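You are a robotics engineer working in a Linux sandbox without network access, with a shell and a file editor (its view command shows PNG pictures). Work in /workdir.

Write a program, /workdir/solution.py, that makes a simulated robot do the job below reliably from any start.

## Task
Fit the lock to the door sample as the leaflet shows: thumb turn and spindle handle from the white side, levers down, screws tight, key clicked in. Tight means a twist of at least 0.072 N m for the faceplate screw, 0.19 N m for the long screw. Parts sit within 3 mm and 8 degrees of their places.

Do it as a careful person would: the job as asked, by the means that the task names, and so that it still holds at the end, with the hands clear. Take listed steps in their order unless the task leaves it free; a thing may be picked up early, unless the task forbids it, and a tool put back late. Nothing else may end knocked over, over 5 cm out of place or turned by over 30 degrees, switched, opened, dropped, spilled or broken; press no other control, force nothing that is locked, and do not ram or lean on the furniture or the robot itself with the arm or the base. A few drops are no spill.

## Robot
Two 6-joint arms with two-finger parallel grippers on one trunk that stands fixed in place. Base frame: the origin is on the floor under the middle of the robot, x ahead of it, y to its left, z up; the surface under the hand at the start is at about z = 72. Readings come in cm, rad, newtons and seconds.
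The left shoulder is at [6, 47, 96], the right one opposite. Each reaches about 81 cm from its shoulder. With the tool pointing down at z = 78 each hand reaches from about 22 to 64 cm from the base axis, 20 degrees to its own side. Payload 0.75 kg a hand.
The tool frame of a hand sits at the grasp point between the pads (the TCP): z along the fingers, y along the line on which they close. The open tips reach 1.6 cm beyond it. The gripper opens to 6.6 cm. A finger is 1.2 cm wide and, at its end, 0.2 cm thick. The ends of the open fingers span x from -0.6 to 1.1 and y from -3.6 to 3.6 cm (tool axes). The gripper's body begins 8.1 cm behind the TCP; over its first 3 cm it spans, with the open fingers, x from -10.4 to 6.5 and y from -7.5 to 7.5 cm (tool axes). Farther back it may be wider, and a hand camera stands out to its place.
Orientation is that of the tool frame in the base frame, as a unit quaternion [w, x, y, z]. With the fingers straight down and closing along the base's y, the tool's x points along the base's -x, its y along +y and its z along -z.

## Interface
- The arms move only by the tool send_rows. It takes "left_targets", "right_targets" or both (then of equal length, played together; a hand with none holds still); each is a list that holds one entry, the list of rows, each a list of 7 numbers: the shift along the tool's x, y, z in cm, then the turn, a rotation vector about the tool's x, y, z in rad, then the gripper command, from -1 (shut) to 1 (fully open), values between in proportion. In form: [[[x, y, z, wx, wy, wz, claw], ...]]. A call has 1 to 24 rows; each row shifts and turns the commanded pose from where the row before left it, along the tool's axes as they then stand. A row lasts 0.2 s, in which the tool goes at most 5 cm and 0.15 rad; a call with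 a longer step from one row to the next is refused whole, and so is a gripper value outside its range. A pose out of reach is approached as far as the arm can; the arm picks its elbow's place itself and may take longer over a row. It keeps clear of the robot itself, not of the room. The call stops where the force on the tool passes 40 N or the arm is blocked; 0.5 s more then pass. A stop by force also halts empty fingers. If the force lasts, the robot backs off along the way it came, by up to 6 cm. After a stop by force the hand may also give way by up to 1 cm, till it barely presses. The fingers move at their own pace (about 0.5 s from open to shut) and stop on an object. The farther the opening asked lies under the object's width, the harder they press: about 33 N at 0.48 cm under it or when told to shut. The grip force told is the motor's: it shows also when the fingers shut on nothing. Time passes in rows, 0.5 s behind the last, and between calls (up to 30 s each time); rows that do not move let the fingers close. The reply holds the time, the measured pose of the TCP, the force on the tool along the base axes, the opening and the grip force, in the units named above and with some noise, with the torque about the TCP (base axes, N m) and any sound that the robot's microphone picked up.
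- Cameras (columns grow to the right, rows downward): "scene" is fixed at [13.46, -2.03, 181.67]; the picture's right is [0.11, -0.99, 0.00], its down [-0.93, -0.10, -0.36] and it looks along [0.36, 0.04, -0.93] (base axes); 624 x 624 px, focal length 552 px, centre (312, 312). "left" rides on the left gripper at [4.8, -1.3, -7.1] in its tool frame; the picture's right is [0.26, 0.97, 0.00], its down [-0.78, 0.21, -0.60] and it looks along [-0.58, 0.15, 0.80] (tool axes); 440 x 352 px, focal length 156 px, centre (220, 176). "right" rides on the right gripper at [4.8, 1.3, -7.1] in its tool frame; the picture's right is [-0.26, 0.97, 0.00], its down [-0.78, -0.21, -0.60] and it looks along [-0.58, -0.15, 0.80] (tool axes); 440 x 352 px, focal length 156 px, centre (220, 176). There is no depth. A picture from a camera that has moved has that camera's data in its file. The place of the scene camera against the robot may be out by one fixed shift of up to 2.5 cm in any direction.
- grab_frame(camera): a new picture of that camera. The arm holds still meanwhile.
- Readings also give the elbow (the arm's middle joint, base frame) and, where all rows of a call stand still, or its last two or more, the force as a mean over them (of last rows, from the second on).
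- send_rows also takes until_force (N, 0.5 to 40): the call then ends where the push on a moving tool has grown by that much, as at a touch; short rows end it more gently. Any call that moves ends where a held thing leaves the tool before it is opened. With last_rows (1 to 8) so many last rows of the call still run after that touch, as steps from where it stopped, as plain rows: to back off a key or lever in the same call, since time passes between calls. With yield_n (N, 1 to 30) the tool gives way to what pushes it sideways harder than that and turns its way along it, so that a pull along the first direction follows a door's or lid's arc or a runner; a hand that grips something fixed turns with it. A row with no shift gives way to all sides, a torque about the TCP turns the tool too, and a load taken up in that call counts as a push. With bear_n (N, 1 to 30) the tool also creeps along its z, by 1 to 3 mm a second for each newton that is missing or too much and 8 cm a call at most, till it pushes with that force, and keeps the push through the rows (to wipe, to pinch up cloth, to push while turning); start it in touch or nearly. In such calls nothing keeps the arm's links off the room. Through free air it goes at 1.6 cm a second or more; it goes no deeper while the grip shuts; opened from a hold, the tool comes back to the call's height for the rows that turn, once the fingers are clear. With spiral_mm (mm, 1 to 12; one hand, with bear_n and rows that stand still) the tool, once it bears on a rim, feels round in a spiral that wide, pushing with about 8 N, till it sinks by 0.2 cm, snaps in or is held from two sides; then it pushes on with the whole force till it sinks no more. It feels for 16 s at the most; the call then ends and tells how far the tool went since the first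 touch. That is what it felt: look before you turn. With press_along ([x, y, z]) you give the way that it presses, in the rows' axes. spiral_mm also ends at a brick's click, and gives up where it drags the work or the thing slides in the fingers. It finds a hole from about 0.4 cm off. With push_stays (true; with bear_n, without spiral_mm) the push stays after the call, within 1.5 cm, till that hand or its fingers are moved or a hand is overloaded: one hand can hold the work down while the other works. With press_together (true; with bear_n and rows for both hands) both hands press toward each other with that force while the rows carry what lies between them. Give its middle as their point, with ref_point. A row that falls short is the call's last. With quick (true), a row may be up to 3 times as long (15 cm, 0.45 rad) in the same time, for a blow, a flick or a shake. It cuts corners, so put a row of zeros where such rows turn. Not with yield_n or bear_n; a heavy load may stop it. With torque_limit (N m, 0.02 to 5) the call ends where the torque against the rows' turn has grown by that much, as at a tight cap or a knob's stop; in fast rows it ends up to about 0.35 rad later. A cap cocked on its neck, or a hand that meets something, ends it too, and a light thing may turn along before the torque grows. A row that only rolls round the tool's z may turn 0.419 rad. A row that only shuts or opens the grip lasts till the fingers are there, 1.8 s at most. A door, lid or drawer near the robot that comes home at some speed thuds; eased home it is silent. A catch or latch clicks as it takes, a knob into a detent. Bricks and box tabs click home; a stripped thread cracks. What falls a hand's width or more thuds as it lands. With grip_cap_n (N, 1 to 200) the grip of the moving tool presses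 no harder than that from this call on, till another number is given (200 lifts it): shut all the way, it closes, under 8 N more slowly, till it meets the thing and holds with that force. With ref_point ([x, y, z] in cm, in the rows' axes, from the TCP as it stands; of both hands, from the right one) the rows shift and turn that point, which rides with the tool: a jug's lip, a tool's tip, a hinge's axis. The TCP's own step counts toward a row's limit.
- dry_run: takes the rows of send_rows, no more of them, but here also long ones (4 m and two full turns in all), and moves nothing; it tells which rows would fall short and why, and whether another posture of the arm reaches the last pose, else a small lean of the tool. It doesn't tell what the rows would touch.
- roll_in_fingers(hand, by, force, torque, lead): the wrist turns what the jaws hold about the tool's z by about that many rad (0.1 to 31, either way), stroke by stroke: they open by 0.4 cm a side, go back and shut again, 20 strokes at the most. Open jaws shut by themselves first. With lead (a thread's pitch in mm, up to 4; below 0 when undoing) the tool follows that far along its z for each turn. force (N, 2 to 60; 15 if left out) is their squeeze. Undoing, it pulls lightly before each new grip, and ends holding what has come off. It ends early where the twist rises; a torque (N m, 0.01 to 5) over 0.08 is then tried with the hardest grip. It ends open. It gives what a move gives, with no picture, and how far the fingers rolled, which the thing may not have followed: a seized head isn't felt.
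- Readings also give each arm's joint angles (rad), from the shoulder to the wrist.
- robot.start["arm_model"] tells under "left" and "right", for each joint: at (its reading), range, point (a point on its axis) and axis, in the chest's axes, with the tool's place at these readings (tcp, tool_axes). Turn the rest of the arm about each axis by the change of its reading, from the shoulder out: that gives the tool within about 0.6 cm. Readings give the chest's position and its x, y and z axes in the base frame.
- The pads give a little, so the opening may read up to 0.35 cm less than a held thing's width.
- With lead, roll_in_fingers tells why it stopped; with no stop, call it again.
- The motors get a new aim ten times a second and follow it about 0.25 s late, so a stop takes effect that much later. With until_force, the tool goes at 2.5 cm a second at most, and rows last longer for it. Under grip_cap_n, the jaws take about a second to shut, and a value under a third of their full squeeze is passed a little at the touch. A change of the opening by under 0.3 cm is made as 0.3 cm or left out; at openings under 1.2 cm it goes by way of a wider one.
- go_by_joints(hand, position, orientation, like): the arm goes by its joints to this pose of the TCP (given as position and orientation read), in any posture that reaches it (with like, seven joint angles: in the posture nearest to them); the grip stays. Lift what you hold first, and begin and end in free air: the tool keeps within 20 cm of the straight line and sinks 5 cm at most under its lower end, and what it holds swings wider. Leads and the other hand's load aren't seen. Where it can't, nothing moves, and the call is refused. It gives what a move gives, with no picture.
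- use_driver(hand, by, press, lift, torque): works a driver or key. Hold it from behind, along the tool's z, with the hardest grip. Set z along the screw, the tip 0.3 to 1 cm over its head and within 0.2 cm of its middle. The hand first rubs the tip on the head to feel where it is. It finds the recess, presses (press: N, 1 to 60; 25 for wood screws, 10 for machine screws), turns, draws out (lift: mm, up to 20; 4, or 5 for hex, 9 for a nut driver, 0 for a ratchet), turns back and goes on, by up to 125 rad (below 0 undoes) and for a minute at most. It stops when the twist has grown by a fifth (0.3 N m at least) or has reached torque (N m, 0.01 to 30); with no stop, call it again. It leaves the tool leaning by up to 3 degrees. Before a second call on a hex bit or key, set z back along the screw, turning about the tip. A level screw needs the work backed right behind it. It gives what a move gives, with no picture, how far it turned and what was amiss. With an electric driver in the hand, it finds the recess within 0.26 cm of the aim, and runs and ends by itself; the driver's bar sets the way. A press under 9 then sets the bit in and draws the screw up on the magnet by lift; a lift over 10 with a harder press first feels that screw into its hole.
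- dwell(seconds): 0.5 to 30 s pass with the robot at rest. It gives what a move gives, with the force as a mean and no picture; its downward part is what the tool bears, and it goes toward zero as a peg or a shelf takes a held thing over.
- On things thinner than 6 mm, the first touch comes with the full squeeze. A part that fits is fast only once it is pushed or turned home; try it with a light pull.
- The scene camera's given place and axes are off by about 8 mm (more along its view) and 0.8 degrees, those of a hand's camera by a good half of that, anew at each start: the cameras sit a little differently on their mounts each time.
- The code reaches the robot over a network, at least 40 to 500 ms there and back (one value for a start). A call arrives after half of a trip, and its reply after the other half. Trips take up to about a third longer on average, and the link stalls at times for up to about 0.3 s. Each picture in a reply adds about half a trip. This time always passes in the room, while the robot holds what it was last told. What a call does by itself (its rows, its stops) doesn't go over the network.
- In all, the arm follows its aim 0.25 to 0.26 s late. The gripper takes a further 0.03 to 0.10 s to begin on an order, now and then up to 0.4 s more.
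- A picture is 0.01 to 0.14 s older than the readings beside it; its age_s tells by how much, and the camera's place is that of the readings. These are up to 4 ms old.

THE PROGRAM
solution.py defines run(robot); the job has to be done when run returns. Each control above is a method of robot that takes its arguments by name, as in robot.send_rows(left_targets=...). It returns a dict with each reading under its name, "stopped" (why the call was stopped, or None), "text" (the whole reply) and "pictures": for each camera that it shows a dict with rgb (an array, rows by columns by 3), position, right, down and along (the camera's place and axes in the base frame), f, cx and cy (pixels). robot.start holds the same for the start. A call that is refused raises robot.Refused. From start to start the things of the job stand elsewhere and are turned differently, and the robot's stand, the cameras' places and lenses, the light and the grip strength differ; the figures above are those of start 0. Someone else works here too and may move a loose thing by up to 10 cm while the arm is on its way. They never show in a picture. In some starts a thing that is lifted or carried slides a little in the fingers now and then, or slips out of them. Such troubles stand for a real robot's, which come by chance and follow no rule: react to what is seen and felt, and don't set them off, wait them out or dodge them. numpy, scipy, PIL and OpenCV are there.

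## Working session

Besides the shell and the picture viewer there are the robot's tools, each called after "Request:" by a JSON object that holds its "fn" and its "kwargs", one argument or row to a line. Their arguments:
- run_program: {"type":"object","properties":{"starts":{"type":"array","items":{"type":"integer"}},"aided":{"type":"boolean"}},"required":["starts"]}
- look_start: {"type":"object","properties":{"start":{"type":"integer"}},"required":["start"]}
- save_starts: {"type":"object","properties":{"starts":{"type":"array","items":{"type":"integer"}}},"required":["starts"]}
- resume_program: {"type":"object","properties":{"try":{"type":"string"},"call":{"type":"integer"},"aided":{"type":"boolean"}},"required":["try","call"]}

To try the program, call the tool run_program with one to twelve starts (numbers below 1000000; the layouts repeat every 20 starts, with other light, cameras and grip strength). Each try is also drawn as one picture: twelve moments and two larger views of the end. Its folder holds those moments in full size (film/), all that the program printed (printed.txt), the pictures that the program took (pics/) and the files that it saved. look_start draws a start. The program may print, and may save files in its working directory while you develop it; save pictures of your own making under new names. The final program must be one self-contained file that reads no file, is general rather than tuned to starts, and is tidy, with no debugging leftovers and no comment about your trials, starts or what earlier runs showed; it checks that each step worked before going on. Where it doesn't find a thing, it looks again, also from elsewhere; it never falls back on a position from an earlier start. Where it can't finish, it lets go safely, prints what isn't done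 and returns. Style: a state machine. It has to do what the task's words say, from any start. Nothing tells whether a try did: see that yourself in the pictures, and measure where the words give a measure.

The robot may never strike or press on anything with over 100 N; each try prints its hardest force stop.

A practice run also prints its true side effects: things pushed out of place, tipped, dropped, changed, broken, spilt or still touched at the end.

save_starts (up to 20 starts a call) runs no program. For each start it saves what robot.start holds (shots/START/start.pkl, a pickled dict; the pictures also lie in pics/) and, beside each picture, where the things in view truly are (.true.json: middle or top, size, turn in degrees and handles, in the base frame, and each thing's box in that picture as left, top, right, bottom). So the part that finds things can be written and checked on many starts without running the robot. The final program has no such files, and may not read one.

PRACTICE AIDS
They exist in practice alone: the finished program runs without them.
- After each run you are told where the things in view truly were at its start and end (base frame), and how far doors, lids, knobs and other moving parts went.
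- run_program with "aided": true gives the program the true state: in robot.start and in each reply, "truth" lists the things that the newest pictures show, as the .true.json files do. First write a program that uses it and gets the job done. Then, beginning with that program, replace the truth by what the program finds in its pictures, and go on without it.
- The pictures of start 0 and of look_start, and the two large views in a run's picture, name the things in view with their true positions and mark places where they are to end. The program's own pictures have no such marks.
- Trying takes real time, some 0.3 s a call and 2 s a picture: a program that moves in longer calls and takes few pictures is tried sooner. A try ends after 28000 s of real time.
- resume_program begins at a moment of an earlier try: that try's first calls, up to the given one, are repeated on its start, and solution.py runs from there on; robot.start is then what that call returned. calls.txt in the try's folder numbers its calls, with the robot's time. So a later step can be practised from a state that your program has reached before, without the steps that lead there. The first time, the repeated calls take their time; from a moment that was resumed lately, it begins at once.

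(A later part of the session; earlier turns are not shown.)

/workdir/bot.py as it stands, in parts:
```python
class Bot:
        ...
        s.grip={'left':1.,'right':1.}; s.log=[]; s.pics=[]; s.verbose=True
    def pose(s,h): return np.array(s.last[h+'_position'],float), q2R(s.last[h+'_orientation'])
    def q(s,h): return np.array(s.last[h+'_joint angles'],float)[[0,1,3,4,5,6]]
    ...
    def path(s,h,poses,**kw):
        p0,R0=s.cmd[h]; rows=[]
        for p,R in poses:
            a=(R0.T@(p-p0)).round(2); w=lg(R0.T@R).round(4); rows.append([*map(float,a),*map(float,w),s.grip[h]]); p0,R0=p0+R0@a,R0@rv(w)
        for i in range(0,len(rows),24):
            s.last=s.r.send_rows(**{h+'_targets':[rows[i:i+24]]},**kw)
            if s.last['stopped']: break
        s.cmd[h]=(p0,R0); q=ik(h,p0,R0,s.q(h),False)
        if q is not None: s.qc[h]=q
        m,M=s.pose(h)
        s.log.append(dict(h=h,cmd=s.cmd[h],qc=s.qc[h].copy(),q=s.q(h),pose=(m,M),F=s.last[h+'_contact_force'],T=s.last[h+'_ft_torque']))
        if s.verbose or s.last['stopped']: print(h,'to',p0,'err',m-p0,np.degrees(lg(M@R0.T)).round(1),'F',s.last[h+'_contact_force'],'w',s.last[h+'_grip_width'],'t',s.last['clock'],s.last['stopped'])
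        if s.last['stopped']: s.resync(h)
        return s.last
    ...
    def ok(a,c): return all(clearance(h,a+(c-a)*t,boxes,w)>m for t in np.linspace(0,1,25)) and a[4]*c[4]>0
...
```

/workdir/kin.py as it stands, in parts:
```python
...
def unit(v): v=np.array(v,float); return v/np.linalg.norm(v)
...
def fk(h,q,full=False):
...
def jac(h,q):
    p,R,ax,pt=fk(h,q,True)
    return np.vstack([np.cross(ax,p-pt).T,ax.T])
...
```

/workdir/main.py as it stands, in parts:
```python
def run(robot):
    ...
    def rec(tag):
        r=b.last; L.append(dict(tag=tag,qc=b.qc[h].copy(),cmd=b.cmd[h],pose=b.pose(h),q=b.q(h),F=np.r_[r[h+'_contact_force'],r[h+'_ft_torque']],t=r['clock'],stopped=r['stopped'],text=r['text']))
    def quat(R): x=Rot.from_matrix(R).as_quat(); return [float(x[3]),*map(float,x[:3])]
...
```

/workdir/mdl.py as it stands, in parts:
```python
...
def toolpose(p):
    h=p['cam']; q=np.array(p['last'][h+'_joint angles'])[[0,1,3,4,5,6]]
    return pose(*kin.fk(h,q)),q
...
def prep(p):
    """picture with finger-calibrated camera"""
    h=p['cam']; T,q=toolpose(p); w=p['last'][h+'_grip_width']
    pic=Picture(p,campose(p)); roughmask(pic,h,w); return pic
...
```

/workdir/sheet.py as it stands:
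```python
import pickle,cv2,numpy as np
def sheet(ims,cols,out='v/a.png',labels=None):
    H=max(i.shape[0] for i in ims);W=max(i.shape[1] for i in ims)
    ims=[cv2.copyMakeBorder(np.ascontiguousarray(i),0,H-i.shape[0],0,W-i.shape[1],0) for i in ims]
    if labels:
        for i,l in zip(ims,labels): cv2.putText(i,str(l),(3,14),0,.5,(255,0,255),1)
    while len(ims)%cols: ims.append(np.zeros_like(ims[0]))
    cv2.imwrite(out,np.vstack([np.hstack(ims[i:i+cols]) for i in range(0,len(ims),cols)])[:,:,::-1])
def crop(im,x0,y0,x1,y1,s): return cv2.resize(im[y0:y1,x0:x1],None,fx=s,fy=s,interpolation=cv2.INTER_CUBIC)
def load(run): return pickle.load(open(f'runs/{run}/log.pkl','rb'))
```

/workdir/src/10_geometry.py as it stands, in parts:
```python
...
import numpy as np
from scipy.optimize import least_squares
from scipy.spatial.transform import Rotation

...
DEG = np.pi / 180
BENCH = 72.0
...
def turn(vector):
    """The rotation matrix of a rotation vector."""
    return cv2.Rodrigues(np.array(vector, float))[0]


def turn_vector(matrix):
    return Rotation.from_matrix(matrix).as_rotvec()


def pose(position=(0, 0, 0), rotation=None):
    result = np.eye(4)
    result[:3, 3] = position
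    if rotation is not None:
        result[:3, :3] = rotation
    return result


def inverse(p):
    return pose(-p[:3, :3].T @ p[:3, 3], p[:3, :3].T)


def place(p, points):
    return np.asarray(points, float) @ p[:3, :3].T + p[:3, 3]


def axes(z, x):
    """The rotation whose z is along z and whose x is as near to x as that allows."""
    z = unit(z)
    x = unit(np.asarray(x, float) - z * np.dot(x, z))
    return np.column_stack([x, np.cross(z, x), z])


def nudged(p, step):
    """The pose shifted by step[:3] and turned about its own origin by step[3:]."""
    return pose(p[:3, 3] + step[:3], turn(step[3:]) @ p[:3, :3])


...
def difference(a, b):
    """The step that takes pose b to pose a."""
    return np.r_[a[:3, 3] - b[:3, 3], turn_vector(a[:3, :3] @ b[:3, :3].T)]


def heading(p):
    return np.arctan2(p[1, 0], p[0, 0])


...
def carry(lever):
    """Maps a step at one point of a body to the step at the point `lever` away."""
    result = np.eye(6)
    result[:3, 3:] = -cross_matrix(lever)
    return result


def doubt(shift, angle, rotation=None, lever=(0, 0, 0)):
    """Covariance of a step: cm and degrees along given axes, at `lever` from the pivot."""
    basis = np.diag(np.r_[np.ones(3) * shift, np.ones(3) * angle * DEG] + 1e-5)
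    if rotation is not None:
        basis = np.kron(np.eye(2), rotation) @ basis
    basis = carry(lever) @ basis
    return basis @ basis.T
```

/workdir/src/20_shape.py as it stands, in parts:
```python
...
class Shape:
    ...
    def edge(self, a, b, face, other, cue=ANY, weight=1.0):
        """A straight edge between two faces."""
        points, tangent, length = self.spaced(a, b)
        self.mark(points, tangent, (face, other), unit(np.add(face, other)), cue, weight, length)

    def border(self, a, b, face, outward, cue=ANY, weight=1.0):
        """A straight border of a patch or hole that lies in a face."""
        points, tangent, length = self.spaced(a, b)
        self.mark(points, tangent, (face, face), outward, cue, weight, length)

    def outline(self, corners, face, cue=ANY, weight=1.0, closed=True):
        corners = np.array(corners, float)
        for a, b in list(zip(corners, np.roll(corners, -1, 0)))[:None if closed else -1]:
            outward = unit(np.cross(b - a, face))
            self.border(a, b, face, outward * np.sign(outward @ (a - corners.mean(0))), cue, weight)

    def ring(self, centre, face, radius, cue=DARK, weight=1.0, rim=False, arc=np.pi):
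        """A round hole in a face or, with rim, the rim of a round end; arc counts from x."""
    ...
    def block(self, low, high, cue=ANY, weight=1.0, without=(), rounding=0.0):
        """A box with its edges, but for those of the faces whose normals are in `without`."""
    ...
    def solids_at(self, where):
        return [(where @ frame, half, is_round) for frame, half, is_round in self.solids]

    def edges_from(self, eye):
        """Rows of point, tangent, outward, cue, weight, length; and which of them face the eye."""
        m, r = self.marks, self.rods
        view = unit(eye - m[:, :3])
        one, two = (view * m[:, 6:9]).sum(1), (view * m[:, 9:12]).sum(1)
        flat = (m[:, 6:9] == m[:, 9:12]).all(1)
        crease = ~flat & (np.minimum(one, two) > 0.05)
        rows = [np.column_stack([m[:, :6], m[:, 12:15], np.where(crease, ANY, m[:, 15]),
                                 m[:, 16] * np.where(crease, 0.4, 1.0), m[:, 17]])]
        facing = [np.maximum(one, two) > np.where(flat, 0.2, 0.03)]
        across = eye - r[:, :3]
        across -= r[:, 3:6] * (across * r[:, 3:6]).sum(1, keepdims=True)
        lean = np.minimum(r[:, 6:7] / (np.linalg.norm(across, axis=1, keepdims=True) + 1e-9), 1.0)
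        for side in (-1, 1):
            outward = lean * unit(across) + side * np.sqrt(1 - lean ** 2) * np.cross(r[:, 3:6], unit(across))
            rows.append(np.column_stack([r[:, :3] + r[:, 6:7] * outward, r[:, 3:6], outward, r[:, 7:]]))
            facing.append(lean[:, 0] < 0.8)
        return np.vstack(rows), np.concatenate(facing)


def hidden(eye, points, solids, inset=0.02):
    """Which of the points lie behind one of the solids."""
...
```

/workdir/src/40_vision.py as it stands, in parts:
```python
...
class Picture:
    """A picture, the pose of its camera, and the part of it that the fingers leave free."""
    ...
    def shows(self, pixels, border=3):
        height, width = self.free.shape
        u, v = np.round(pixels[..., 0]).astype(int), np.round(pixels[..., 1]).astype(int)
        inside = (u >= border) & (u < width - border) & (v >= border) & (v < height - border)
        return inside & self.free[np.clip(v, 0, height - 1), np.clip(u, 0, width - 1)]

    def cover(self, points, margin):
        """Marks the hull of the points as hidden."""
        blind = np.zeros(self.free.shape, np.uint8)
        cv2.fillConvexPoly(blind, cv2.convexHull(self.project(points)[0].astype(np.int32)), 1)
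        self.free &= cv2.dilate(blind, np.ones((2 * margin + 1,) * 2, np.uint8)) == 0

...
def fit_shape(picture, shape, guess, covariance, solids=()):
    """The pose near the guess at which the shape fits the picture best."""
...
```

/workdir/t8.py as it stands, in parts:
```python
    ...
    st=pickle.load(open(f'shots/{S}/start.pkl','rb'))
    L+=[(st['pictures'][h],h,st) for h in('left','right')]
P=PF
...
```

```bash
cd /workdir
cat > src/30_models.py <<'EOF'


# ----------------------------------------------------------------------------
# The things of the job.
# ----------------------------------------------------------------------------

DOOR_TOP, PLATE_FACE, HOLE_HEIGHT = 18.5, 2.92, 13.5
PILOT_X, LONG_SCREW_X, SPINDLE_X, CYLINDER_X = 10.1, -5.2, 3.5, -3.5
NECK, LEVER, TUBE, SPINDLE = 4.65, 10.85, 0.95, 7.6


def door_shape(lock_in=False):
    """Origin under the middle of the base; y to the white side, x to the spindle's end."""
    s, floor = Shape(), DOOR_TOP - 0.3
    s.block((-14.5, -8.5, 0), (14.5, 8.5, 1.9), DARK, 0.5, without=[-Z])
    s.block((-13.52, -1.97, 1.9), (13.52, 1.97, floor), without=[Z])
    if not lock_in:
        s.outline([(-11.62, -1.2, DOOR_TOP), (11.62, -1.2, DOOR_TOP),
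                   (11.62, 1.2, DOOR_TOP), (-11.62, 1.2, DOOR_TOP)], Z, ANY, 0.5)
        s.outline([(-7.66, -0.8, floor), (7.66, -0.8, floor), (7.66, 0.8, floor), (-7.66, 0.8, floor)], Z, DARK)
    for side in (-1, 1):
        face = side * PLATE_FACE
        s.edge((-13.52, side * 1.97, DOOR_TOP), (13.52, side * 1.97, DOOR_TOP), Z, side * Y)
        s.edge((side * 13.52, -1.97, DOOR_TOP), (side * 13.52, 1.97, DOOR_TOP), Z, side * X)
        s.box((-13.52, side * 1.2, floor), (13.52, side * 1.97, DOOR_TOP))
        s.box((side * 11.62, -1.97, floor), (side * 13.52, 1.97, DOOR_TOP))
        s.box((-8.5, side * 1.97, 11.5), (7.5, face, 15.5))
        s.outline([(-8.5, face, 11.5), (7.5, face, 11.5), (7.5, face, 15.5), (-8.5, face, 15.5)], side * Y)
        s.ring((SPINDLE_X, face, HOLE_HEIGHT), side * Y, 0.7, DARK, 2)
        s.ring((CYLINDER_X, face, HOLE_HEIGHT), side * Y, 0.93, DARK, 2, arc=2.4)
        s.outline([(-4.2, face, 12.91), (-6.08, face, 12.91), (-6.08, face, 14.09), (-4.2, face, 14.09)],
                  side * Y, DARK, 2, closed=False)
        if not lock_in:
            s.ring((side * PILOT_X, 0, floor), Z, 0.25, DARK, 2)
    return s


def lock_shape():
    """Origin in the middle of the faceplate's top; x to the latch."""
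    s = Shape()
    s.box((-11.5, -1.11, -0.3), (11.5, 1.11, 0))
    s.outline([(-11.5, -1.11, 0), (11.5, -1.11, 0), (11.5, 1.11, 0), (-11.5, 1.11, 0)], Z)
    s.ring((LONG_SCREW_X, 0, 0), Z, 0.28, DARK, 2)
    s.block((-2.15, -0.4, 0), (1.38, 0.4, 1.97), WARM, 2)
    s.border((4.3, -0.28, 1), (7.25, -0.28, 1), Z, -Y, WARM)
    s.border((4.3, 0.28, 0), (7.25, 0.28, 0), Z, Y, WARM)
    s.box((4.3, -0.28, 0), (7.25, 0, 0.8))
    for side, x in ((-1, 4.3), (1, 7.25)):
        s.ring((side * PILOT_X, 0, 0), Z, 0.3, ANY, 2)
        s.border((x, 0.28, 0), (x, -0.28, 1), unit(Y + Z), side * X, WARM)
    s.block((-7.5, -0.65, -7.4), (7.5, 0.65, -0.3), without=[Z])
    return s


def cylinder_shape():
    """Origin on the barrel's axis beside the screw hole; y to the thumb turn, x away from the tail."""
    s = Shape()
    s.STEP = 0.12
    s.rod((0, -3.1, 0), (0, 3.05, 0), 0.83, WARM)
    s.ring((0, -3.1, 0), -Y, 0.83, WARM, rim=True)
    s.block((-2.49, -2.75, -0.48), (-0.6, 3.05, 0.48), WARM, without=[X])
    s.box((-2.4, -3.1, -0.38), (0, 0, 0.38))
    s.ring((-1.74, 0, 0.48), Z, 0.38, DARK, 2)
    s.rod((0, 3.05, 0), (0, 3.72, 0), 1.22, GREY)
    s.ring((0, 3.05, 0), -Y, 1.22, GREY, rim=True)
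    s.ring((0, 3.72, 0), Y, 1.22, GREY, rim=True)
    s.block((-1.52, 3.72, -0.44), (1.52, 5.8, 0.44), GREY, rounding=0.2)
    return s


def key_shape():
    """Origin at the shoulder; y along the blade, z across its flat."""
    s = Shape()
    s.STEP = 0.1
    s.block((-1.25, -2.9, -0.38), (1.25, -0.27, 0.38), RED, rounding=0.2)
    s.block((-0.6, -0.27, -0.15), (0.6, 0, 0.15), GREY, 0.5, without=[-Y])
    s.block((-0.43, 0, -0.1), (0.43, 2.6, 0.1), GREY, without=[-Y])
    return s


def driver_shape():
    """Origin at the bit's tip; z up the body, x away from the end of the bar that stands out."""
    s = Shape()
    s.block((-2.1, -2.1, 11), (2.1, 2.1, 22), WARM, rounding=0.45)
    s.rod((0, 0, 8.6), (0, 0, 11), 1.3, DARK)
    s.ring((0, 0, 8.6), -Z, 1.3, DARK, rim=True)
    s.rod((0, 0, 0.5), (0, 0, 8.6), 0.3)
    for y in (-2.13, 2.13):
        s.outline([(-1.4, y, 11.5), (1.4, y, 11.5), (1.4, y, 19), (-1.4, y, 19)], np.sign(y) * Y, DARK)
    s.block((-3.3, -0.39, 9.8), (-1.3, 0.39, 10.6), RED, without=[X])
    return s


def screw_shape(length):
    """Origin on top of the head; z up."""
    s = Shape()
    s.STEP = 0.1
    s.ring((0, 0, 0), Z, 0.43, GREY, 3)
    s.rod((0, 0, -0.35), (0, 0, 0), 0.43)
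    s.rod((0, 0, 0.3 - length), (0, 0, -0.35), 0.24, GREY, 2)
    return s


def handle_shape(spindle):
    """Origin at the neck's free end; y along the neck to the bend, the lever along -z."""
    s = Shape()
    s.rod((0, 0, 0), (0, NECK - 1.5, 0), 0.8, GREY)
    s.rod((0, NECK, -1.5), (0, NECK, -LEVER), 0.8, GREY)
    s.ring((0, 0, 0), -Y, TUBE, GREY, 2, rim=True)
    s.ring((0, NECK, -LEVER), -Z, TUBE, GREY, 2, rim=True)
    s.box((-0.7, NECK - 1.5, -1.5), (0.7, NECK + 0.6, 0.6))
    if spindle:
        s.block((-0.35, -SPINDLE, -0.35), (0.35, 0, 0.35), GREY, without=[Y])
    return s


def block_shape(low, high, weight=0.3):
    s = Shape()
    s.block(low, high, ANY, weight, without=[-Z])
    return s


def finger_shape(opening):
    """The edges of the fingers that their own camera sees, in the tool's frame."""
    s = Shape()
    s.STEP = 0.1
    for side in (-1, 1):
        def inner(x, z):
            return np.array([x, side * (opening / 2 + 0.105 * (1.6 - z)), z])

        face = unit([0, -side, -0.105])
        s.border(inner(-0.1, 1.62), inner(0.81, 1.62), face, Z, DARK, 2)
        s.border(inner(-0.1, 1.62), inner(-2.56, -5), face, -X, DARK)
        s.border(inner(1.07, -4.27), inner(1.97, -5.22), face, -X, DARK)
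        s.border(inner(0.8, -5.51), inner(1.7, -5.51), face, Z, DARK)
        s.border(inner(0.92, -3.5), inner(1.07, -4.27), face, -X, DARK)
        s.border((0.81, side * (opening / 2 + 0.39), 1.62), (1.59, side * (opening / 2 + 1.91), -2.08), X, side * Y, DARK)
        for x in (-1.2, 0.02, 1.23):
            s.ring(inner(x, -6.14), face, 0.1, DARK, 0.5)
    return s


def finger_hull(opening, side):
    corners = np.array([(0.8, 0, 1.6), (-0.2, 0, 1.6), (0.8, 0.35, 1.6), (2.9, 0.7, -5), (2.9, 2.3, -5), (-2.6, 0.7, -5),
                        (2.5, 0.7, -6.5), (2.5, 2.3, -6.5), (-3, 0.7, -6.9), (-3, 2.3, -6.9)])
    return (corners + Y * opening / 2) * [1, side, 1]


def hand_balls(opening):
    """Balls (x, y, z, radius) that fill out the gripper, in the tool's frame."""
    finger = [(0.35, 0.2, 1.1, 0.55), (0.25, 0.5, 0, 0.85), (0.1, 0.9, -1.6, 1.35), (0, 1.3, -3.6, 2.0), (0, 1.7, -6, 2.4)]
    balls = [(x, side * (opening / 2 + y), z, r) for x, y, z, r in finger for side in (-1, 1)]
    balls += [(x, y, -9.7, 1.9) for x in (-2.2, 0, 2.2) for y in (-6, -3, 0, 3, 6)]
    balls += [(5, y, -8.3, 1.8) for y in (-1.2, 1.2)] + [(-8.2, y, -10.3, 2.6) for y in (-1.2, 1.2)]
    return np.array(balls + [(-4, 0, -13, 2.5), (0, 0, -14, 3.5), (0, 0, -19, 4)])
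EOF
cat > src/50_scene.py <<'EOF'


# ----------------------------------------------------------------------------
# The scene: a tree of frames whose errors one Kalman filter keeps track of.
# ----------------------------------------------------------------------------

def both(rotation):
    return np.kron(np.eye(2), rotation)


class Frame:
    """A pose relative to a parent frame; its error is a step in the parent's axes."""

    def __init__(self, scene, parent, local, covariance):
        self.scene, self.parent, self.local = scene, parent, local
        self.slot = scene.enrol(self, covariance)

    @property
    def pose(self):
        return self.local if self.parent is None else self.parent.pose @ self.local

    def inherited(self, parent):
        """The parent's axes, and how the errors of the scene move this frame by way of that parent."""
        if parent is None:
            return np.eye(3), np.zeros((6, len(self.scene.covariance)))
        above = parent.pose
        return above[:3, :3], carry(self.pose[:3, 3] - above[:3, 3]) @ parent.effect()

    def own_effect(self):
        return np.eye(6)

    def effect(self, against=None):
        """How the errors of the scene move this frame, in base axes; or move it against another."""
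        rotation, result = self.inherited(self.parent)
        result[:, self.slot] += both(rotation) @ self.own_effect()
        return result if against is None else result - self.inherited(against)[1]

    def spread(self, against=None):
        effect = self.effect(against)
        return effect @ self.scene.covariance @ effect.T

    def correct(self, step):
        self.local = nudged(self.local, step)

    def loosen(self, covariance):
        """Adds doubt, given in the frame's own axes."""
        turned = both(self.local[:3, :3])
        self.scene.covariance[self.slot, self.slot] += turned @ covariance @ turned.T

    def reset(self, parent, local, covariance):
        """Forgets all that was known of the frame."""
        self.parent, self.local = parent, local
        self.scene.covariance[self.slot] = self.scene.covariance[:, self.slot] = 0
        self.loosen(covariance)

    def hand_to(self, parent):
        """From now on the frame moves with another parent."""
        rotation, inherited = self.inherited(parent)
        change = np.eye(len(self.scene.covariance))
        change[self.slot] = both(rotation.T) @ (self.effect() - inherited)
        self.scene.covariance = change @ self.scene.covariance @ change.T
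        self.local, self.parent = self.pose if parent is None else inverse(parent.pose) @ self.pose, parent


class Thing(Frame):
    def __init__(self, scene, name, shape):
        super().__init__(scene, None, np.eye(4), doubt(0, 0))
        self.name, self.shape, self.known = name, shape, False

    def solids(self):
        return self.shape.solids_at(self.pose) if self.known else []


class Scene:
    def __init__(self):
        self.frames, self.arms, self.covariance = [], [], np.zeros((0, 0))

    def enrol(self, frame, covariance):
        slot = slice(len(self.covariance), len(self.covariance) + 6)
        self.covariance = np.pad(self.covariance, (0, 6))
        self.covariance[slot, slot] = covariance
        self.frames.append(frame)
        return slot

    def solids(self, without=()):
        return [solid for frame in self.frames if isinstance(frame, Thing) and frame not in without
                for solid in frame.solids()]

    def update(self, effect, prior, step, posterior):
        """Takes in that the errors' effect, which had the prior, is now this step with the posterior."""
        gain = self.covariance @ effect.T @ np.linalg.inv(prior)
        self.covariance -= gain @ (prior - posterior) @ gain.T
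        self.covariance = (self.covariance + self.covariance.T) / 2
        for frame in self.frames:
            frame.correct(gain[frame.slot] @ step)

    def tie(self, frame, against, where, covariance):
        """Takes in that a frame lies at a pose, as seen from another, within a covariance in base axes."""
        effect = frame.effect(against)
        spread = effect @ self.covariance @ effect.T
        self.update(effect, spread + covariance, difference(where, frame.pose), np.zeros((6, 6)))

    def fit(self, picture, arm, thing):
        """Fits a thing to a picture of an arm's camera, near to where it is believed to be."""
        picture.camera = arm.camera.pose
        spread = thing.spread(arm.camera) + doubt(0.015, 0.08)
        return fit_shape(picture, thing.shape, thing.pose, spread, self.solids(without=[thing])), spread

    def sight(self, picture, arm, thing, least=0.5):
        """Learns from a picture where a thing is; tells whether the picture showed it."""
        fit, spread = self.fit(picture, arm, thing)
        seen = fit.support >= least and fit.extent >= 8
        if seen:
            self.update(thing.effect(arm.camera), spread, difference(fit.pose, thing.pose), fit.covariance)
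            picture.camera = arm.camera.pose
        return seen
EOF
cat > src/55_kinematics.py <<'EOF'


# ----------------------------------------------------------------------------
# Kinematics of one arm, for whole arrays of postures at once.
# ----------------------------------------------------------------------------

UPPER_ARM, FOREARM, HAND = np.array([6.0, 0.0, 30.0]), 30.0, 19.98
TOOL_AXES = np.array([[0, 0, 1.0], [0, 1, 0], [-1, 0, 0]])
LOWEST = np.array([-2.9, -1.6, 0.36, -2.95, -1.74, -2.95])
HIGHEST = np.array([2.9, 1.15, 2.75, 2.95, 1.9, 2.95])


def spin(axis, angles):
    """Rotations about one of the three axes."""
    result = np.zeros(np.shape(angles) + (3, 3))
    i, j = (axis + 1) % 3, (axis + 2) % 3
    result[..., axis, axis] = 1
    result[..., i, i] = result[..., j, j] = np.cos(angles)
    result[..., j, i] = np.sin(angles)
    result[..., i, j] = -result[..., j, i]
    return result


def chain(sense, joints):
    """Tool pose against the shoulder, and each joint's axis and pivot. The left arm's sense is -1."""
    waist, shoulder, elbow, roll, pitch, twist = np.moveaxis(np.asarray(joints, float), -1, 0)
    base = spin(2, sense * waist)
    upper = base @ spin(1, shoulder)
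    fore = upper @ spin(1, elbow - np.pi / 2) @ spin(0, sense * roll)
    hand = fore @ spin(1, pitch) @ spin(0, sense * twist)
    bend = upper @ UPPER_ARM
    wrist = bend + FOREARM * fore[..., 0]
    tool = np.zeros(base.shape[:-2] + (4, 4))
    tool[..., :3, :3], tool[..., :3, 3], tool[..., 3, 3] = hand @ TOOL_AXES, wrist + HAND * hand[..., 0], 1
    pivots = np.stack([0 * bend, 0 * bend, bend, wrist, wrist, wrist], -2)
    return tool, np.stack([sense * base[..., 2], base[..., 1], base[..., 1],
                           sense * fore[..., 0], fore[..., 1], sense * hand[..., 0]], -2), pivots


def jacobian(sense, joints):
    tool, directions, pivots = chain(sense, joints)
    return np.vstack([np.cross(directions, tool[:3, 3] - pivots).T, directions.T])


def postures(sense, tool):
    """The two sets of joint angles, wrist bent either way, for tool poses; NaN where out of reach."""
    x, y, z = np.moveaxis(tool[..., :3, 3] - HAND * tool[..., :3, 2], -1, 0)
    upper, lean = np.linalg.norm(UPPER_ARM), np.arctan2(UPPER_ARM[0], UPPER_ARM[2])
    cosine = (x * x + y * y + z * z - upper ** 2 - FOREARM ** 2) / (2 * upper * FOREARM)
    bend = np.arccos(np.where(np.abs(cosine) <= 1, cosine, np.nan))
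    rise = np.arctan2(z, np.hypot(x, y)) + np.arctan2(FOREARM * np.sin(bend), upper + FOREARM * np.cos(bend))
    waist, shoulder, elbow = np.arctan2(y, x), np.pi / 2 - lean - rise, bend + lean
    wrist = np.swapaxes(spin(2, waist) @ spin(1, shoulder + elbow - np.pi / 2), -1, -2) @ tool[..., :3, :3] @ TOOL_AXES.T
    return np.array([np.stack([sense * waist, shoulder, elbow,
                               sense * np.arctan2(way * wrist[..., 1, 0], -way * wrist[..., 2, 0]),
                               way * np.arccos(np.clip(wrist[..., 0, 0], -1, 1)),
                               sense * np.arctan2(way * wrist[..., 0, 1], way * wrist[..., 0, 2])], -1)
                     for way in (1, -1)])


def leeway(joints):
    """How far the joints are from their nearest limit; below zero beyond it or out of reach."""
    return np.nan_to_num(np.minimum(joints - LOWEST, HIGHEST - joints).min(-1), nan=-1.0)


def gaps(centres, radii, solids):
    """The least gap between sets of balls and the solids."""
    if not solids:
        return np.full(centres.shape[:-2], np.inf)
    frames = np.array([solid[0] for solid in solids], np.float32)
    halves = np.array([solid[1] for solid in solids], np.float32)
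    local = centres.astype(np.float32) @ np.concatenate(frames[:, :3, :3], 1)
    local = local.reshape(centres.shape[:-1] + (-1, 3)) - np.einsum("si,sij->sj", frames[:, :3, 3], frames[:, :3, :3])
    beyond = np.abs(local) - halves
    distance = np.sqrt((np.maximum(beyond, 0) ** 2).sum(-1)) + np.minimum(beyond.max(-1), 0)
    return (distance.min(-1) - radii).min(-1)
EOF
python3 - <<'EOF'
from dev import *
import kin
rng=np.random.default_rng(0)
for h,s in(('left',-1),('right',1)):
    q=np.array([.5,.3,1.2,.4,-.7,1.]); T=chain(s,q)[0]; p,R=kin.fk(h,q)
    print(np.abs(T[:3,3]+kin.shoulder(h)-p).max(),np.abs(T[:3,:3]-R).max(),np.abs(jacobian(s,q)-kin.jac(h,q)).max(),postures(s,T))
EOF
```

```text
7.105427357601002e-15 0.0 7.105427357601002e-15 [[ 0.5    0.3    1.2   -2.742  0.7   -2.142]
 [ 0.5    0.3    1.2    0.4   -0.7    1.   ]]
7.105427357601002e-15 0.0 7.105427357601002e-15 [[ 0.5    0.3    1.2   -2.742  0.7   -2.142]
 [ 0.5    0.3    1.2    0.4   -0.7    1.   ]]
```

```bash
cd /workdir && python3 - <<'EOF'
s=open('src/10_geometry.py').read()
s=s.replace("from scipy.optimize import least_squares\n","from scipy.sparse.csgraph import dijkstra\nfrom scipy.spatial.distance import cdist\n")
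s=s.replace('''def heading(p):''','''def between(a, b, share):
    return nudged(a, share * difference(b, a))


def heading(p):''')
open('src/10_geometry.py','w').write(s)
s=open('src/50_scene.py').read()
s=s.replace('''        return fit_shape(picture, thing.shape, thing.pose, spread, self.solids(without=[thing])), spread
''','''        solids = self.solids(without=[thing]) + arm.other.solids()
        return fit_shape(picture, thing.shape, thing.pose, spread, solids), spread
''')
open('src/50_scene.py','w').write(s)
EOF
cat > src/58_arm.py <<'EOF'


# ----------------------------------------------------------------------------
# One arm: its calibration, its ways through free air and its closed-loop moves.
# ----------------------------------------------------------------------------

class Trouble(Exception):
    """A step did not go as planned."""


class Links(Frame):
    """The chain from shoulder to tool; its error is each joint's offset from its reading."""

    def __init__(self, scene, base, sense):
        super().__init__(scene, base, np.eye(4), np.eye(6) * (1.8 * DEG) ** 2)
        self.sense, self.readings, self.offsets = sense, np.zeros(6), np.zeros(6)

    def own_effect(self):
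        return jacobian(self.sense, self.readings + self.offsets)

    def correct(self, step):
        self.offsets = self.offsets + step
        self.local = chain(self.sense, self.readings + self.offsets)[0]


class Friction:
    """Learns by how much each joint's aim must lead it: sag + way * drag."""
    SCATTER = np.array([1.3, 1.5, 1.5, 5, 3, 5]) * 1e-3
    SAG_DOUBT, DRAG_DOUBT = np.array([1, 6, 6, 8, 6, 5]) * 1e-3, np.array([0.6, 3, 2, 2, 1.5, 1.5]) * 1e-3

    def __init__(self):
        self.sag = np.array([0, -13, -6, 0, 0, 0]) * 1e-3
        self.drag = np.array([2, 12, 7.5, 4, 4, 3]) * 1e-3
        self.covariance = np.zeros((6, 2, 2))
        self.forget(1.0)

    def forget(self, share):
        self.covariance *= 1 - share
        self.covariance[:, 0, 0] += share * self.SAG_DOUBT ** 2
        self.covariance[:, 1, 1] += share * self.DRAG_DOUBT ** 2

    def lead(self, ways):
        return self.sag + ways * self.drag

    def learn(self, lags, moved, ways):
        """A joint that moved shows its lead; one that was to move and stuck needs more."""
        stuck = np.abs(moved) < 6e-4
        ways = np.where(stuck | (np.abs(moved) > 0.02), ways, np.sign(moved))
        surprise = lags + stuck * ways * self.SCATTER - self.lead(ways)
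        told = (ways != 0) & (~stuck | (surprise * ways > 0))
        pattern = np.column_stack([np.ones(6), ways]) * told[:, None]
        cross = np.einsum("jab,jb->ja", self.covariance, pattern)
        gain = cross / ((cross * pattern).sum(1) + self.SCATTER ** 2)[:, None]
        self.sag = self.sag + gain[:, 0] * surprise
        self.drag = np.clip(self.drag + gain[:, 1] * surprise, 5e-4, 0.025)
        self.covariance -= gain[:, :, None] * cross[:, None]


class Arm:
    STIFFNESS = np.array([43, 265, 227, 30, 100, 10.0])    # N m / rad
    LEVERS = np.array([60, 55, 40, 14, 22, 10.0])          # about how far the hand goes per rad
    SLACK = doubt(0.07, 0.15, lever=(0, 0, 10))            # what the calibration cannot explain
    SUBSETS = [np.flatnonzero(mask >> np.arange(6) & 1) for mask in range(64)]
    FIXTURES = [(pose((-3, 0, 45)), np.array([19.0, 60, 41]), False)]

    def __init__(self, robot, scene, name):
        self.robot, self.scene, self.name = robot, scene, name
        self.sense = -1 if name == "left" else 1
        self.shoulder = pose((6, -47 * self.sense, 96))
        self.base = Frame(scene, None, self.shoulder, doubt(0.4, 0.5))
        self.links = Links(scene, self.base, self.sense)
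        self.tool = Frame(scene, self.links, np.eye(4), self.SLACK)
        self.friction, self.claw, self.load = Friction(), 1.0, None
        self.read(robot.start)
        self.command, self.aim, self.target = self.measured, self.joints, self.joints
        self.ways = np.zeros(6)
        data = robot.start["pictures"][name]
        view = pose(data["position"], axes(data["along"], data["right"]))
        self.camera = Frame(scene, self.tool, inverse(self.measured) @ view, doubt(0.4, 0.4))
        self.lens = data
        scene.arms.append(self)

    @property
    def other(self):
        return next(arm for arm in self.scene.arms if arm is not self)

    @property
    def joints(self):
        return self.links.readings

    # Readings

    def read(self, reply):
        w, x, y, z = reply[self.name + "_orientation"]
        self.measured = pose(reply[self.name + "_position"], Rotation.from_quat([x, y, z, w]).as_matrix())
        self.opening = reply[self.name + "_grip_width"]
        self.force = np.array(reply.get(self.name + "_mean force", reply[self.name + "_contact_force"]))
        self.torque = np.array(reply[self.name + "_ft_torque"])
        joints = np.delete(reply[self.name + "_joint angles"], 2)
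        trust = np.repeat([0.12, 0.7], 3)
        miss = trust * difference(self.measured, self.shoulder @ chain(self.sense, joints)[0])
        effect = trust[:, None] * jacobian(self.sense, joints)
        joints = joints + np.linalg.solve(effect.T @ effect + np.eye(6), effect.T @ miss)
        way = np.abs(joints - self.joints).sum()
        self.links.readings = joints
        self.links.correct(0)
        if way > 0.004:
            self.fade(np.exp(-way / 0.8))
            self.friction.forget(min(0.03 + way, 1.0))

    def fade(self, kept):
        """What was learnt of the slack holds only near the posture where it was seen."""
        slot, covariance = self.tool.slot, self.scene.covariance
        covariance[slot] *= kept
        covariance[:, slot] *= kept
        covariance[slot, slot] += (1 - kept ** 2) * self.SLACK
        self.tool.local = between(np.eye(4), self.tool.local, kept)

    def call(self, method, **arguments):
        reply = method(**arguments)
        for arm in self.scene.arms:
            arm.read(reply)
        return reply

    def look(self):
        return self.masked(self.robot.grab_frame(camera=self.name)["pictures"][self.name])

    def masked(self, data):
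        picture = Picture(data, self.camera.pose)
        for side in (-1, 1):
            picture.cover(place(self.tool.pose, finger_hull(self.opening, side)), 2)
        return picture

    # Postures

    def solve(self, tools):
        """Both sets of joint readings at which the tool truly has these poses."""
        return postures(self.sense, inverse(self.base.pose) @ tools @ inverse(self.tool.local)) - self.links.offsets

    def nearest(self, tool, joints):
        options = self.solve(tool)
        options[:, 3::2] = (options[:, 3::2] - joints[3::2] + np.pi) % (2 * np.pi) + joints[3::2] - np.pi
        return options[np.argmin(np.nan_to_num(np.abs(options - joints).sum(1)))]

    def balls(self, joints, opening=None, laden=True):
        """Centres and radii of balls that fill out the arm and its load."""
        tool, _, pivots = chain(self.sense, joints + self.links.offsets)
        balls = hand_balls(self.opening if opening is None else opening)
        if laden and self.load is not None:
            balls = np.vstack([balls, self.load.shape.balls(self.load.local)])
        hand = balls[:, :3] @ np.swapaxes(tool[..., :3, :3], -1, -2) + tool[..., None, :3, 3]
        shares = np.linspace(0, 1, 6)[:, None]
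        forearm = pivots[..., 2:3, :] * (1 - shares) + pivots[..., 3:4, :] * shares
        return place(self.base.pose, np.concatenate([hand, forearm], -2)), np.r_[balls[:, 3], np.full(6, 4.0)]

    def solids(self):
        centres, radii = self.balls(self.joints, laden=False)
        return [(pose(centre, self.tool.pose[:3, :3]), np.full(3, 0.75 * radius), False)
                for centre, radius in zip(centres, radii)]

    def clearance(self, joints, without=(), opening=None, laden=True, alone=False):
        """The least gap that the arm leaves in each posture to the bench, the things and the other arm."""
        centres, radii = self.balls(joints, opening, laden)
        gap = np.minimum(gaps(centres, radii, self.scene.solids([self.load, *without]) + self.FIXTURES),
                         (centres[..., 2] - radii).min(-1) - BENCH)
        if alone:
            return gap
        others, their_radii = self.other.balls(self.other.joints, laden=False)
        apart = (cdist(centres.reshape(-1, 3), others) - their_radii).min(1).reshape(centres.shape[:-1])
        return np.minimum(gap, (apart - radii).min(-1) - 0.5)

    def route(self, goal, margin=2.5, tilt=180):
        """Postures that lead to a goal through free air, with the load tilted by no more than asked."""
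        start, rng = self.joints, np.random.default_rng(0)
        ends = np.array([start, goal])
        allowed = np.minimum(self.clearance(ends) - 0.3, margin)
        up = chain(self.sense, start)[0][2, :3]

        def clear(joints):
            away = np.abs((joints[:, None] - ends) * self.LEVERS).sum(2)
            upright = chain(self.sense, joints)[0][:, 2, :3] @ up >= np.cos(tilt * DEG) - 1e-9
            return upright & (self.clearance(joints) > np.minimum((allowed + 0.08 * away).min(1), margin))

        def free(a, b):
            return clear(np.linspace(a, b, int(np.abs((b - a) * self.LEVERS).sum() / 2.5) + 3)).all()

        if free(start, goal):
            return [goal]
        samples = start + np.clip(rng.uniform(-0.3, 1.3, (500, 1)), 0, 1) * (goal - start)
        samples += rng.uniform(0, 1, (500, 1)) * (rng.normal(size=(500, 6)) * [0.3, 0.3, 0.4, 0.4, 0.4, 0.4]
                                                  + [0, -0.6, 0.1, 0, 0.2, 0])
        samples = samples[leeway(samples) > 0]
        nodes = np.vstack([ends, samples[clear(samples)][:120]])
        lengths, checked = cdist(nodes * self.LEVERS, nodes * self.LEVERS) ** 1.2 + 8, set()
        for _ in range(600):
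            distances, before = dijkstra(lengths, indices=0, return_predecessors=True)
            if np.isinf(distances[1]):
                break
            path = [1]
            while path[0]:
                path.insert(0, before[path[0]])
            for a, b in zip(path, path[1:]):
                if (a, b) not in checked and not free(nodes[a], nodes[b]):
                    lengths[a, b] = lengths[b, a] = 0
                    break
                checked.add((a, b))
            else:
                return list(nodes[path[1:]])
        raise Trouble(f"the {self.name} arm finds no free way")

    def vantage(self, points, direction, distance, margin=2.5):
        """A posture from which the camera sees the points from about that direction and distance."""
        rng, count, middle = np.random.default_rng(0), 3000, np.mean(points, 0)
        picture = self.masked(self.lens)
        wander = np.linspace(0, 1, count)[:, None]
        views = unit(unit(direction) + 0.45 * wander * rng.normal(size=(count, 3)))
        ranges = distance * (1 + 0.5 * wander ** 2 * rng.uniform(size=(count, 1)))
        sides = unit(np.cross(views, rng.normal(size=(count, 3))))
        cameras = np.tile(np.eye(4), (count, 1, 1))
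        aside = spin(1, rng.normal(size=count) * 0.2) @ spin(0, rng.uniform(-0.65, -0.2, count))
        cameras[:, :3, :3] = np.stack([sides, np.cross(views, sides), views], 2) @ aside
        cameras[:, :3, 3] = middle - views * ranges
        local = (points - cameras[:, None, :3, 3]) @ cameras[:, :3, :3]
        pixels = picture.centre + picture.f * local[..., :2] / np.maximum(local[..., 2:], 0.1)
        shown = np.mean([picture.shows(pixels + [0, shift], 15) for shift in (0, 15)], (0, 2))
        joints = self.solve(cameras @ inverse(self.camera.local))
        cost = (8 * (1 - shown) + 3 * np.linalg.norm(views - unit(direction), axis=1) + 2 * ranges[:, 0] / distance
                + 0.008 * np.abs((joints - self.joints) * self.LEVERS).sum(-1) + 0.15 * np.abs(joints[..., 3]))
        cost[(leeway(joints) < 0.03) | (np.abs(joints[..., 4]) < 0.2)] = np.inf
        order = np.argsort(cost.ravel())[:min(np.isfinite(cost).sum(), 600)]
        order = order[self.clearance(joints.reshape(-1, 6)[order]) > margin][:25]
        if not len(order):
            raise Trouble(f"the {self.name} arm finds no place to look from")
        solids = self.other.solids()
        veiled = [hidden(cameras[i % count, :3, 3], points, solids).mean() for i in order]
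        return joints.reshape(-1, 6)[order[np.argmin(cost.ravel()[order] + 8 * np.array(veiled))]]

    # Moves

    def rows_to(self, aims, pace):
        rows = []
        for aim in aims:
            step = aim - self.aim
            corners = chain(self.sense, self.aim + np.linspace(0, 1, 5)[:, None] * step)[0]
            motion = np.array([difference(b, a) for a, b in zip(corners, corners[1:])])
            count = int(max(4 * np.linalg.norm(motion[:, :3], axis=1).max() / pace,
                            4 * np.linalg.norm(motion[:, 3:], axis=1).max() / (0.03 * pace),
                            np.abs(step).max() / (0.035 * pace))) + 1
            for tool in self.shoulder @ chain(self.sense, np.linspace(self.aim, aim, count + 1)[1:])[0]:
                change = inverse(self.command) @ tool
                shift, twist = change[:3, 3].round(2), turn_vector(change[:3, :3]).round(4)
                self.command = self.command @ pose(shift, turn(twist))
                rows.append([*shift.tolist(), *twist.tolist(), self.claw])
            self.aim = aim
        return rows

    def send(self, rows, **options):
        for first in range(0, len(rows), 24):
            reply = self.call(self.robot.send_rows, **{self.name + "_targets": [rows[first:first + 24]]}, **options)
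            if reply["stopped"]:
                self.command, self.aim, self.target = self.measured, self.joints, self.joints
                raise Trouble(reply["stopped"])
        return reply

    def follow(self, targets, pace=4.0, torques=0.0, free=True):
        """Leads the joints through these readings; torques are what they are to exert besides."""
        before, aims = self.joints, []
        for target in targets:
            step = target - self.target
            self.ways = np.where(np.abs(step) > 0.004 * np.abs(step).max(), np.sign(step), self.ways)
            self.target = target
            aims.append(target + self.friction.lead(self.ways) + torques / self.STIFFNESS)
        self.send(self.rows_to(aims, pace))
        if free:
            self.friction.learn(self.aim - self.joints, self.joints - before, self.ways)

    def travel(self, goal, pace=4.0, **limits):
        self.follow(self.route(goal, **limits), pace)

    def track(self, tools):
        """The joint readings along tool poses, going on from the last target."""
        targets = [self.target]
        for tool in tools:
            targets.append(self.nearest(tool, targets[-1]))
            if leeway(targets[-1]) < -0.04:
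                raise Trouble(f"the {self.name} arm cannot reach that far")
        return targets[1:]

    def line(self, goal, pace=1.5, free=True):
        """Moves the tool straight to a pose."""
        start, self.target = self.tool.pose, self.joints
        step = difference(goal, start)
        count = int(max(np.linalg.norm(step[:3]), 25 * np.linalg.norm(step[3:])) / pace) + 1
        self.follow(self.track([between(start, goal, (i + 1) / count) for i in range(count)]), free=free)

    def settle(self, goal, tolerance, tries=10, free=True):
        """Brings the tool to a pose within a covariance, each time by the joints that spoil the least."""
        weight = np.linalg.cholesky(np.linalg.inv(tolerance)).T
        for _ in range(tries):
            miss = weight @ difference(goal, self.tool.pose)
            if np.linalg.norm(miss) < 1:
                return True
            effect = weight @ self.tool.effect()[:, self.links.slot]
            noise = ((effect * 0.7 * Friction.SCATTER) ** 2).sum(0)
            options = []
            for subset in self.SUBSETS[1:]:
                part, step = effect[:, subset], np.zeros(6)
                step[subset] = np.linalg.solve(part.T @ part + 200 * np.eye(len(subset)), part.T @ miss)
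                options.append((((miss - effect @ step) ** 2).sum() + noise[subset].sum(), step))
            step = min(options, key=lambda option: option[0])[1]
            self.target, self.ways = self.joints, np.zeros(6)
            self.follow([self.joints + step], free=free)
        return np.linalg.norm(weight @ difference(goal, self.tool.pose)) < 1

    def grip(self, opening, **options):
        self.claw = float(np.clip(opening / 3.3 - 1, -1, 1))
        self.send([[0, 0, 0, 0, 0, 0, self.claw]] * 2, **options)
        return self.opening
EOF
python3 - <<'EOF'
s=open('/workdir/src/20_shape.py').read()
s=s.replace('''    def edges_from(self, eye):''','''    def balls(self, where):
        """Small balls (x, y, z, radius) along the edges."""
        rows = np.vstack([np.column_stack([self.marks[:, :3], np.full(len(self.marks), 0.1)]), self.rods[:, [0, 1, 2, 6]]])
        rows = rows[np.unique(np.round(rows[:, :3] / 2.2), axis=0, return_index=True)[1]]
        return np.column_stack([place(where, rows[:, :3]), rows[:, 3]])

    def edges_from(self, eye):''')
open('/workdir/src/20_shape.py','w').write(s)
EOF
```

```text
(no output)
```

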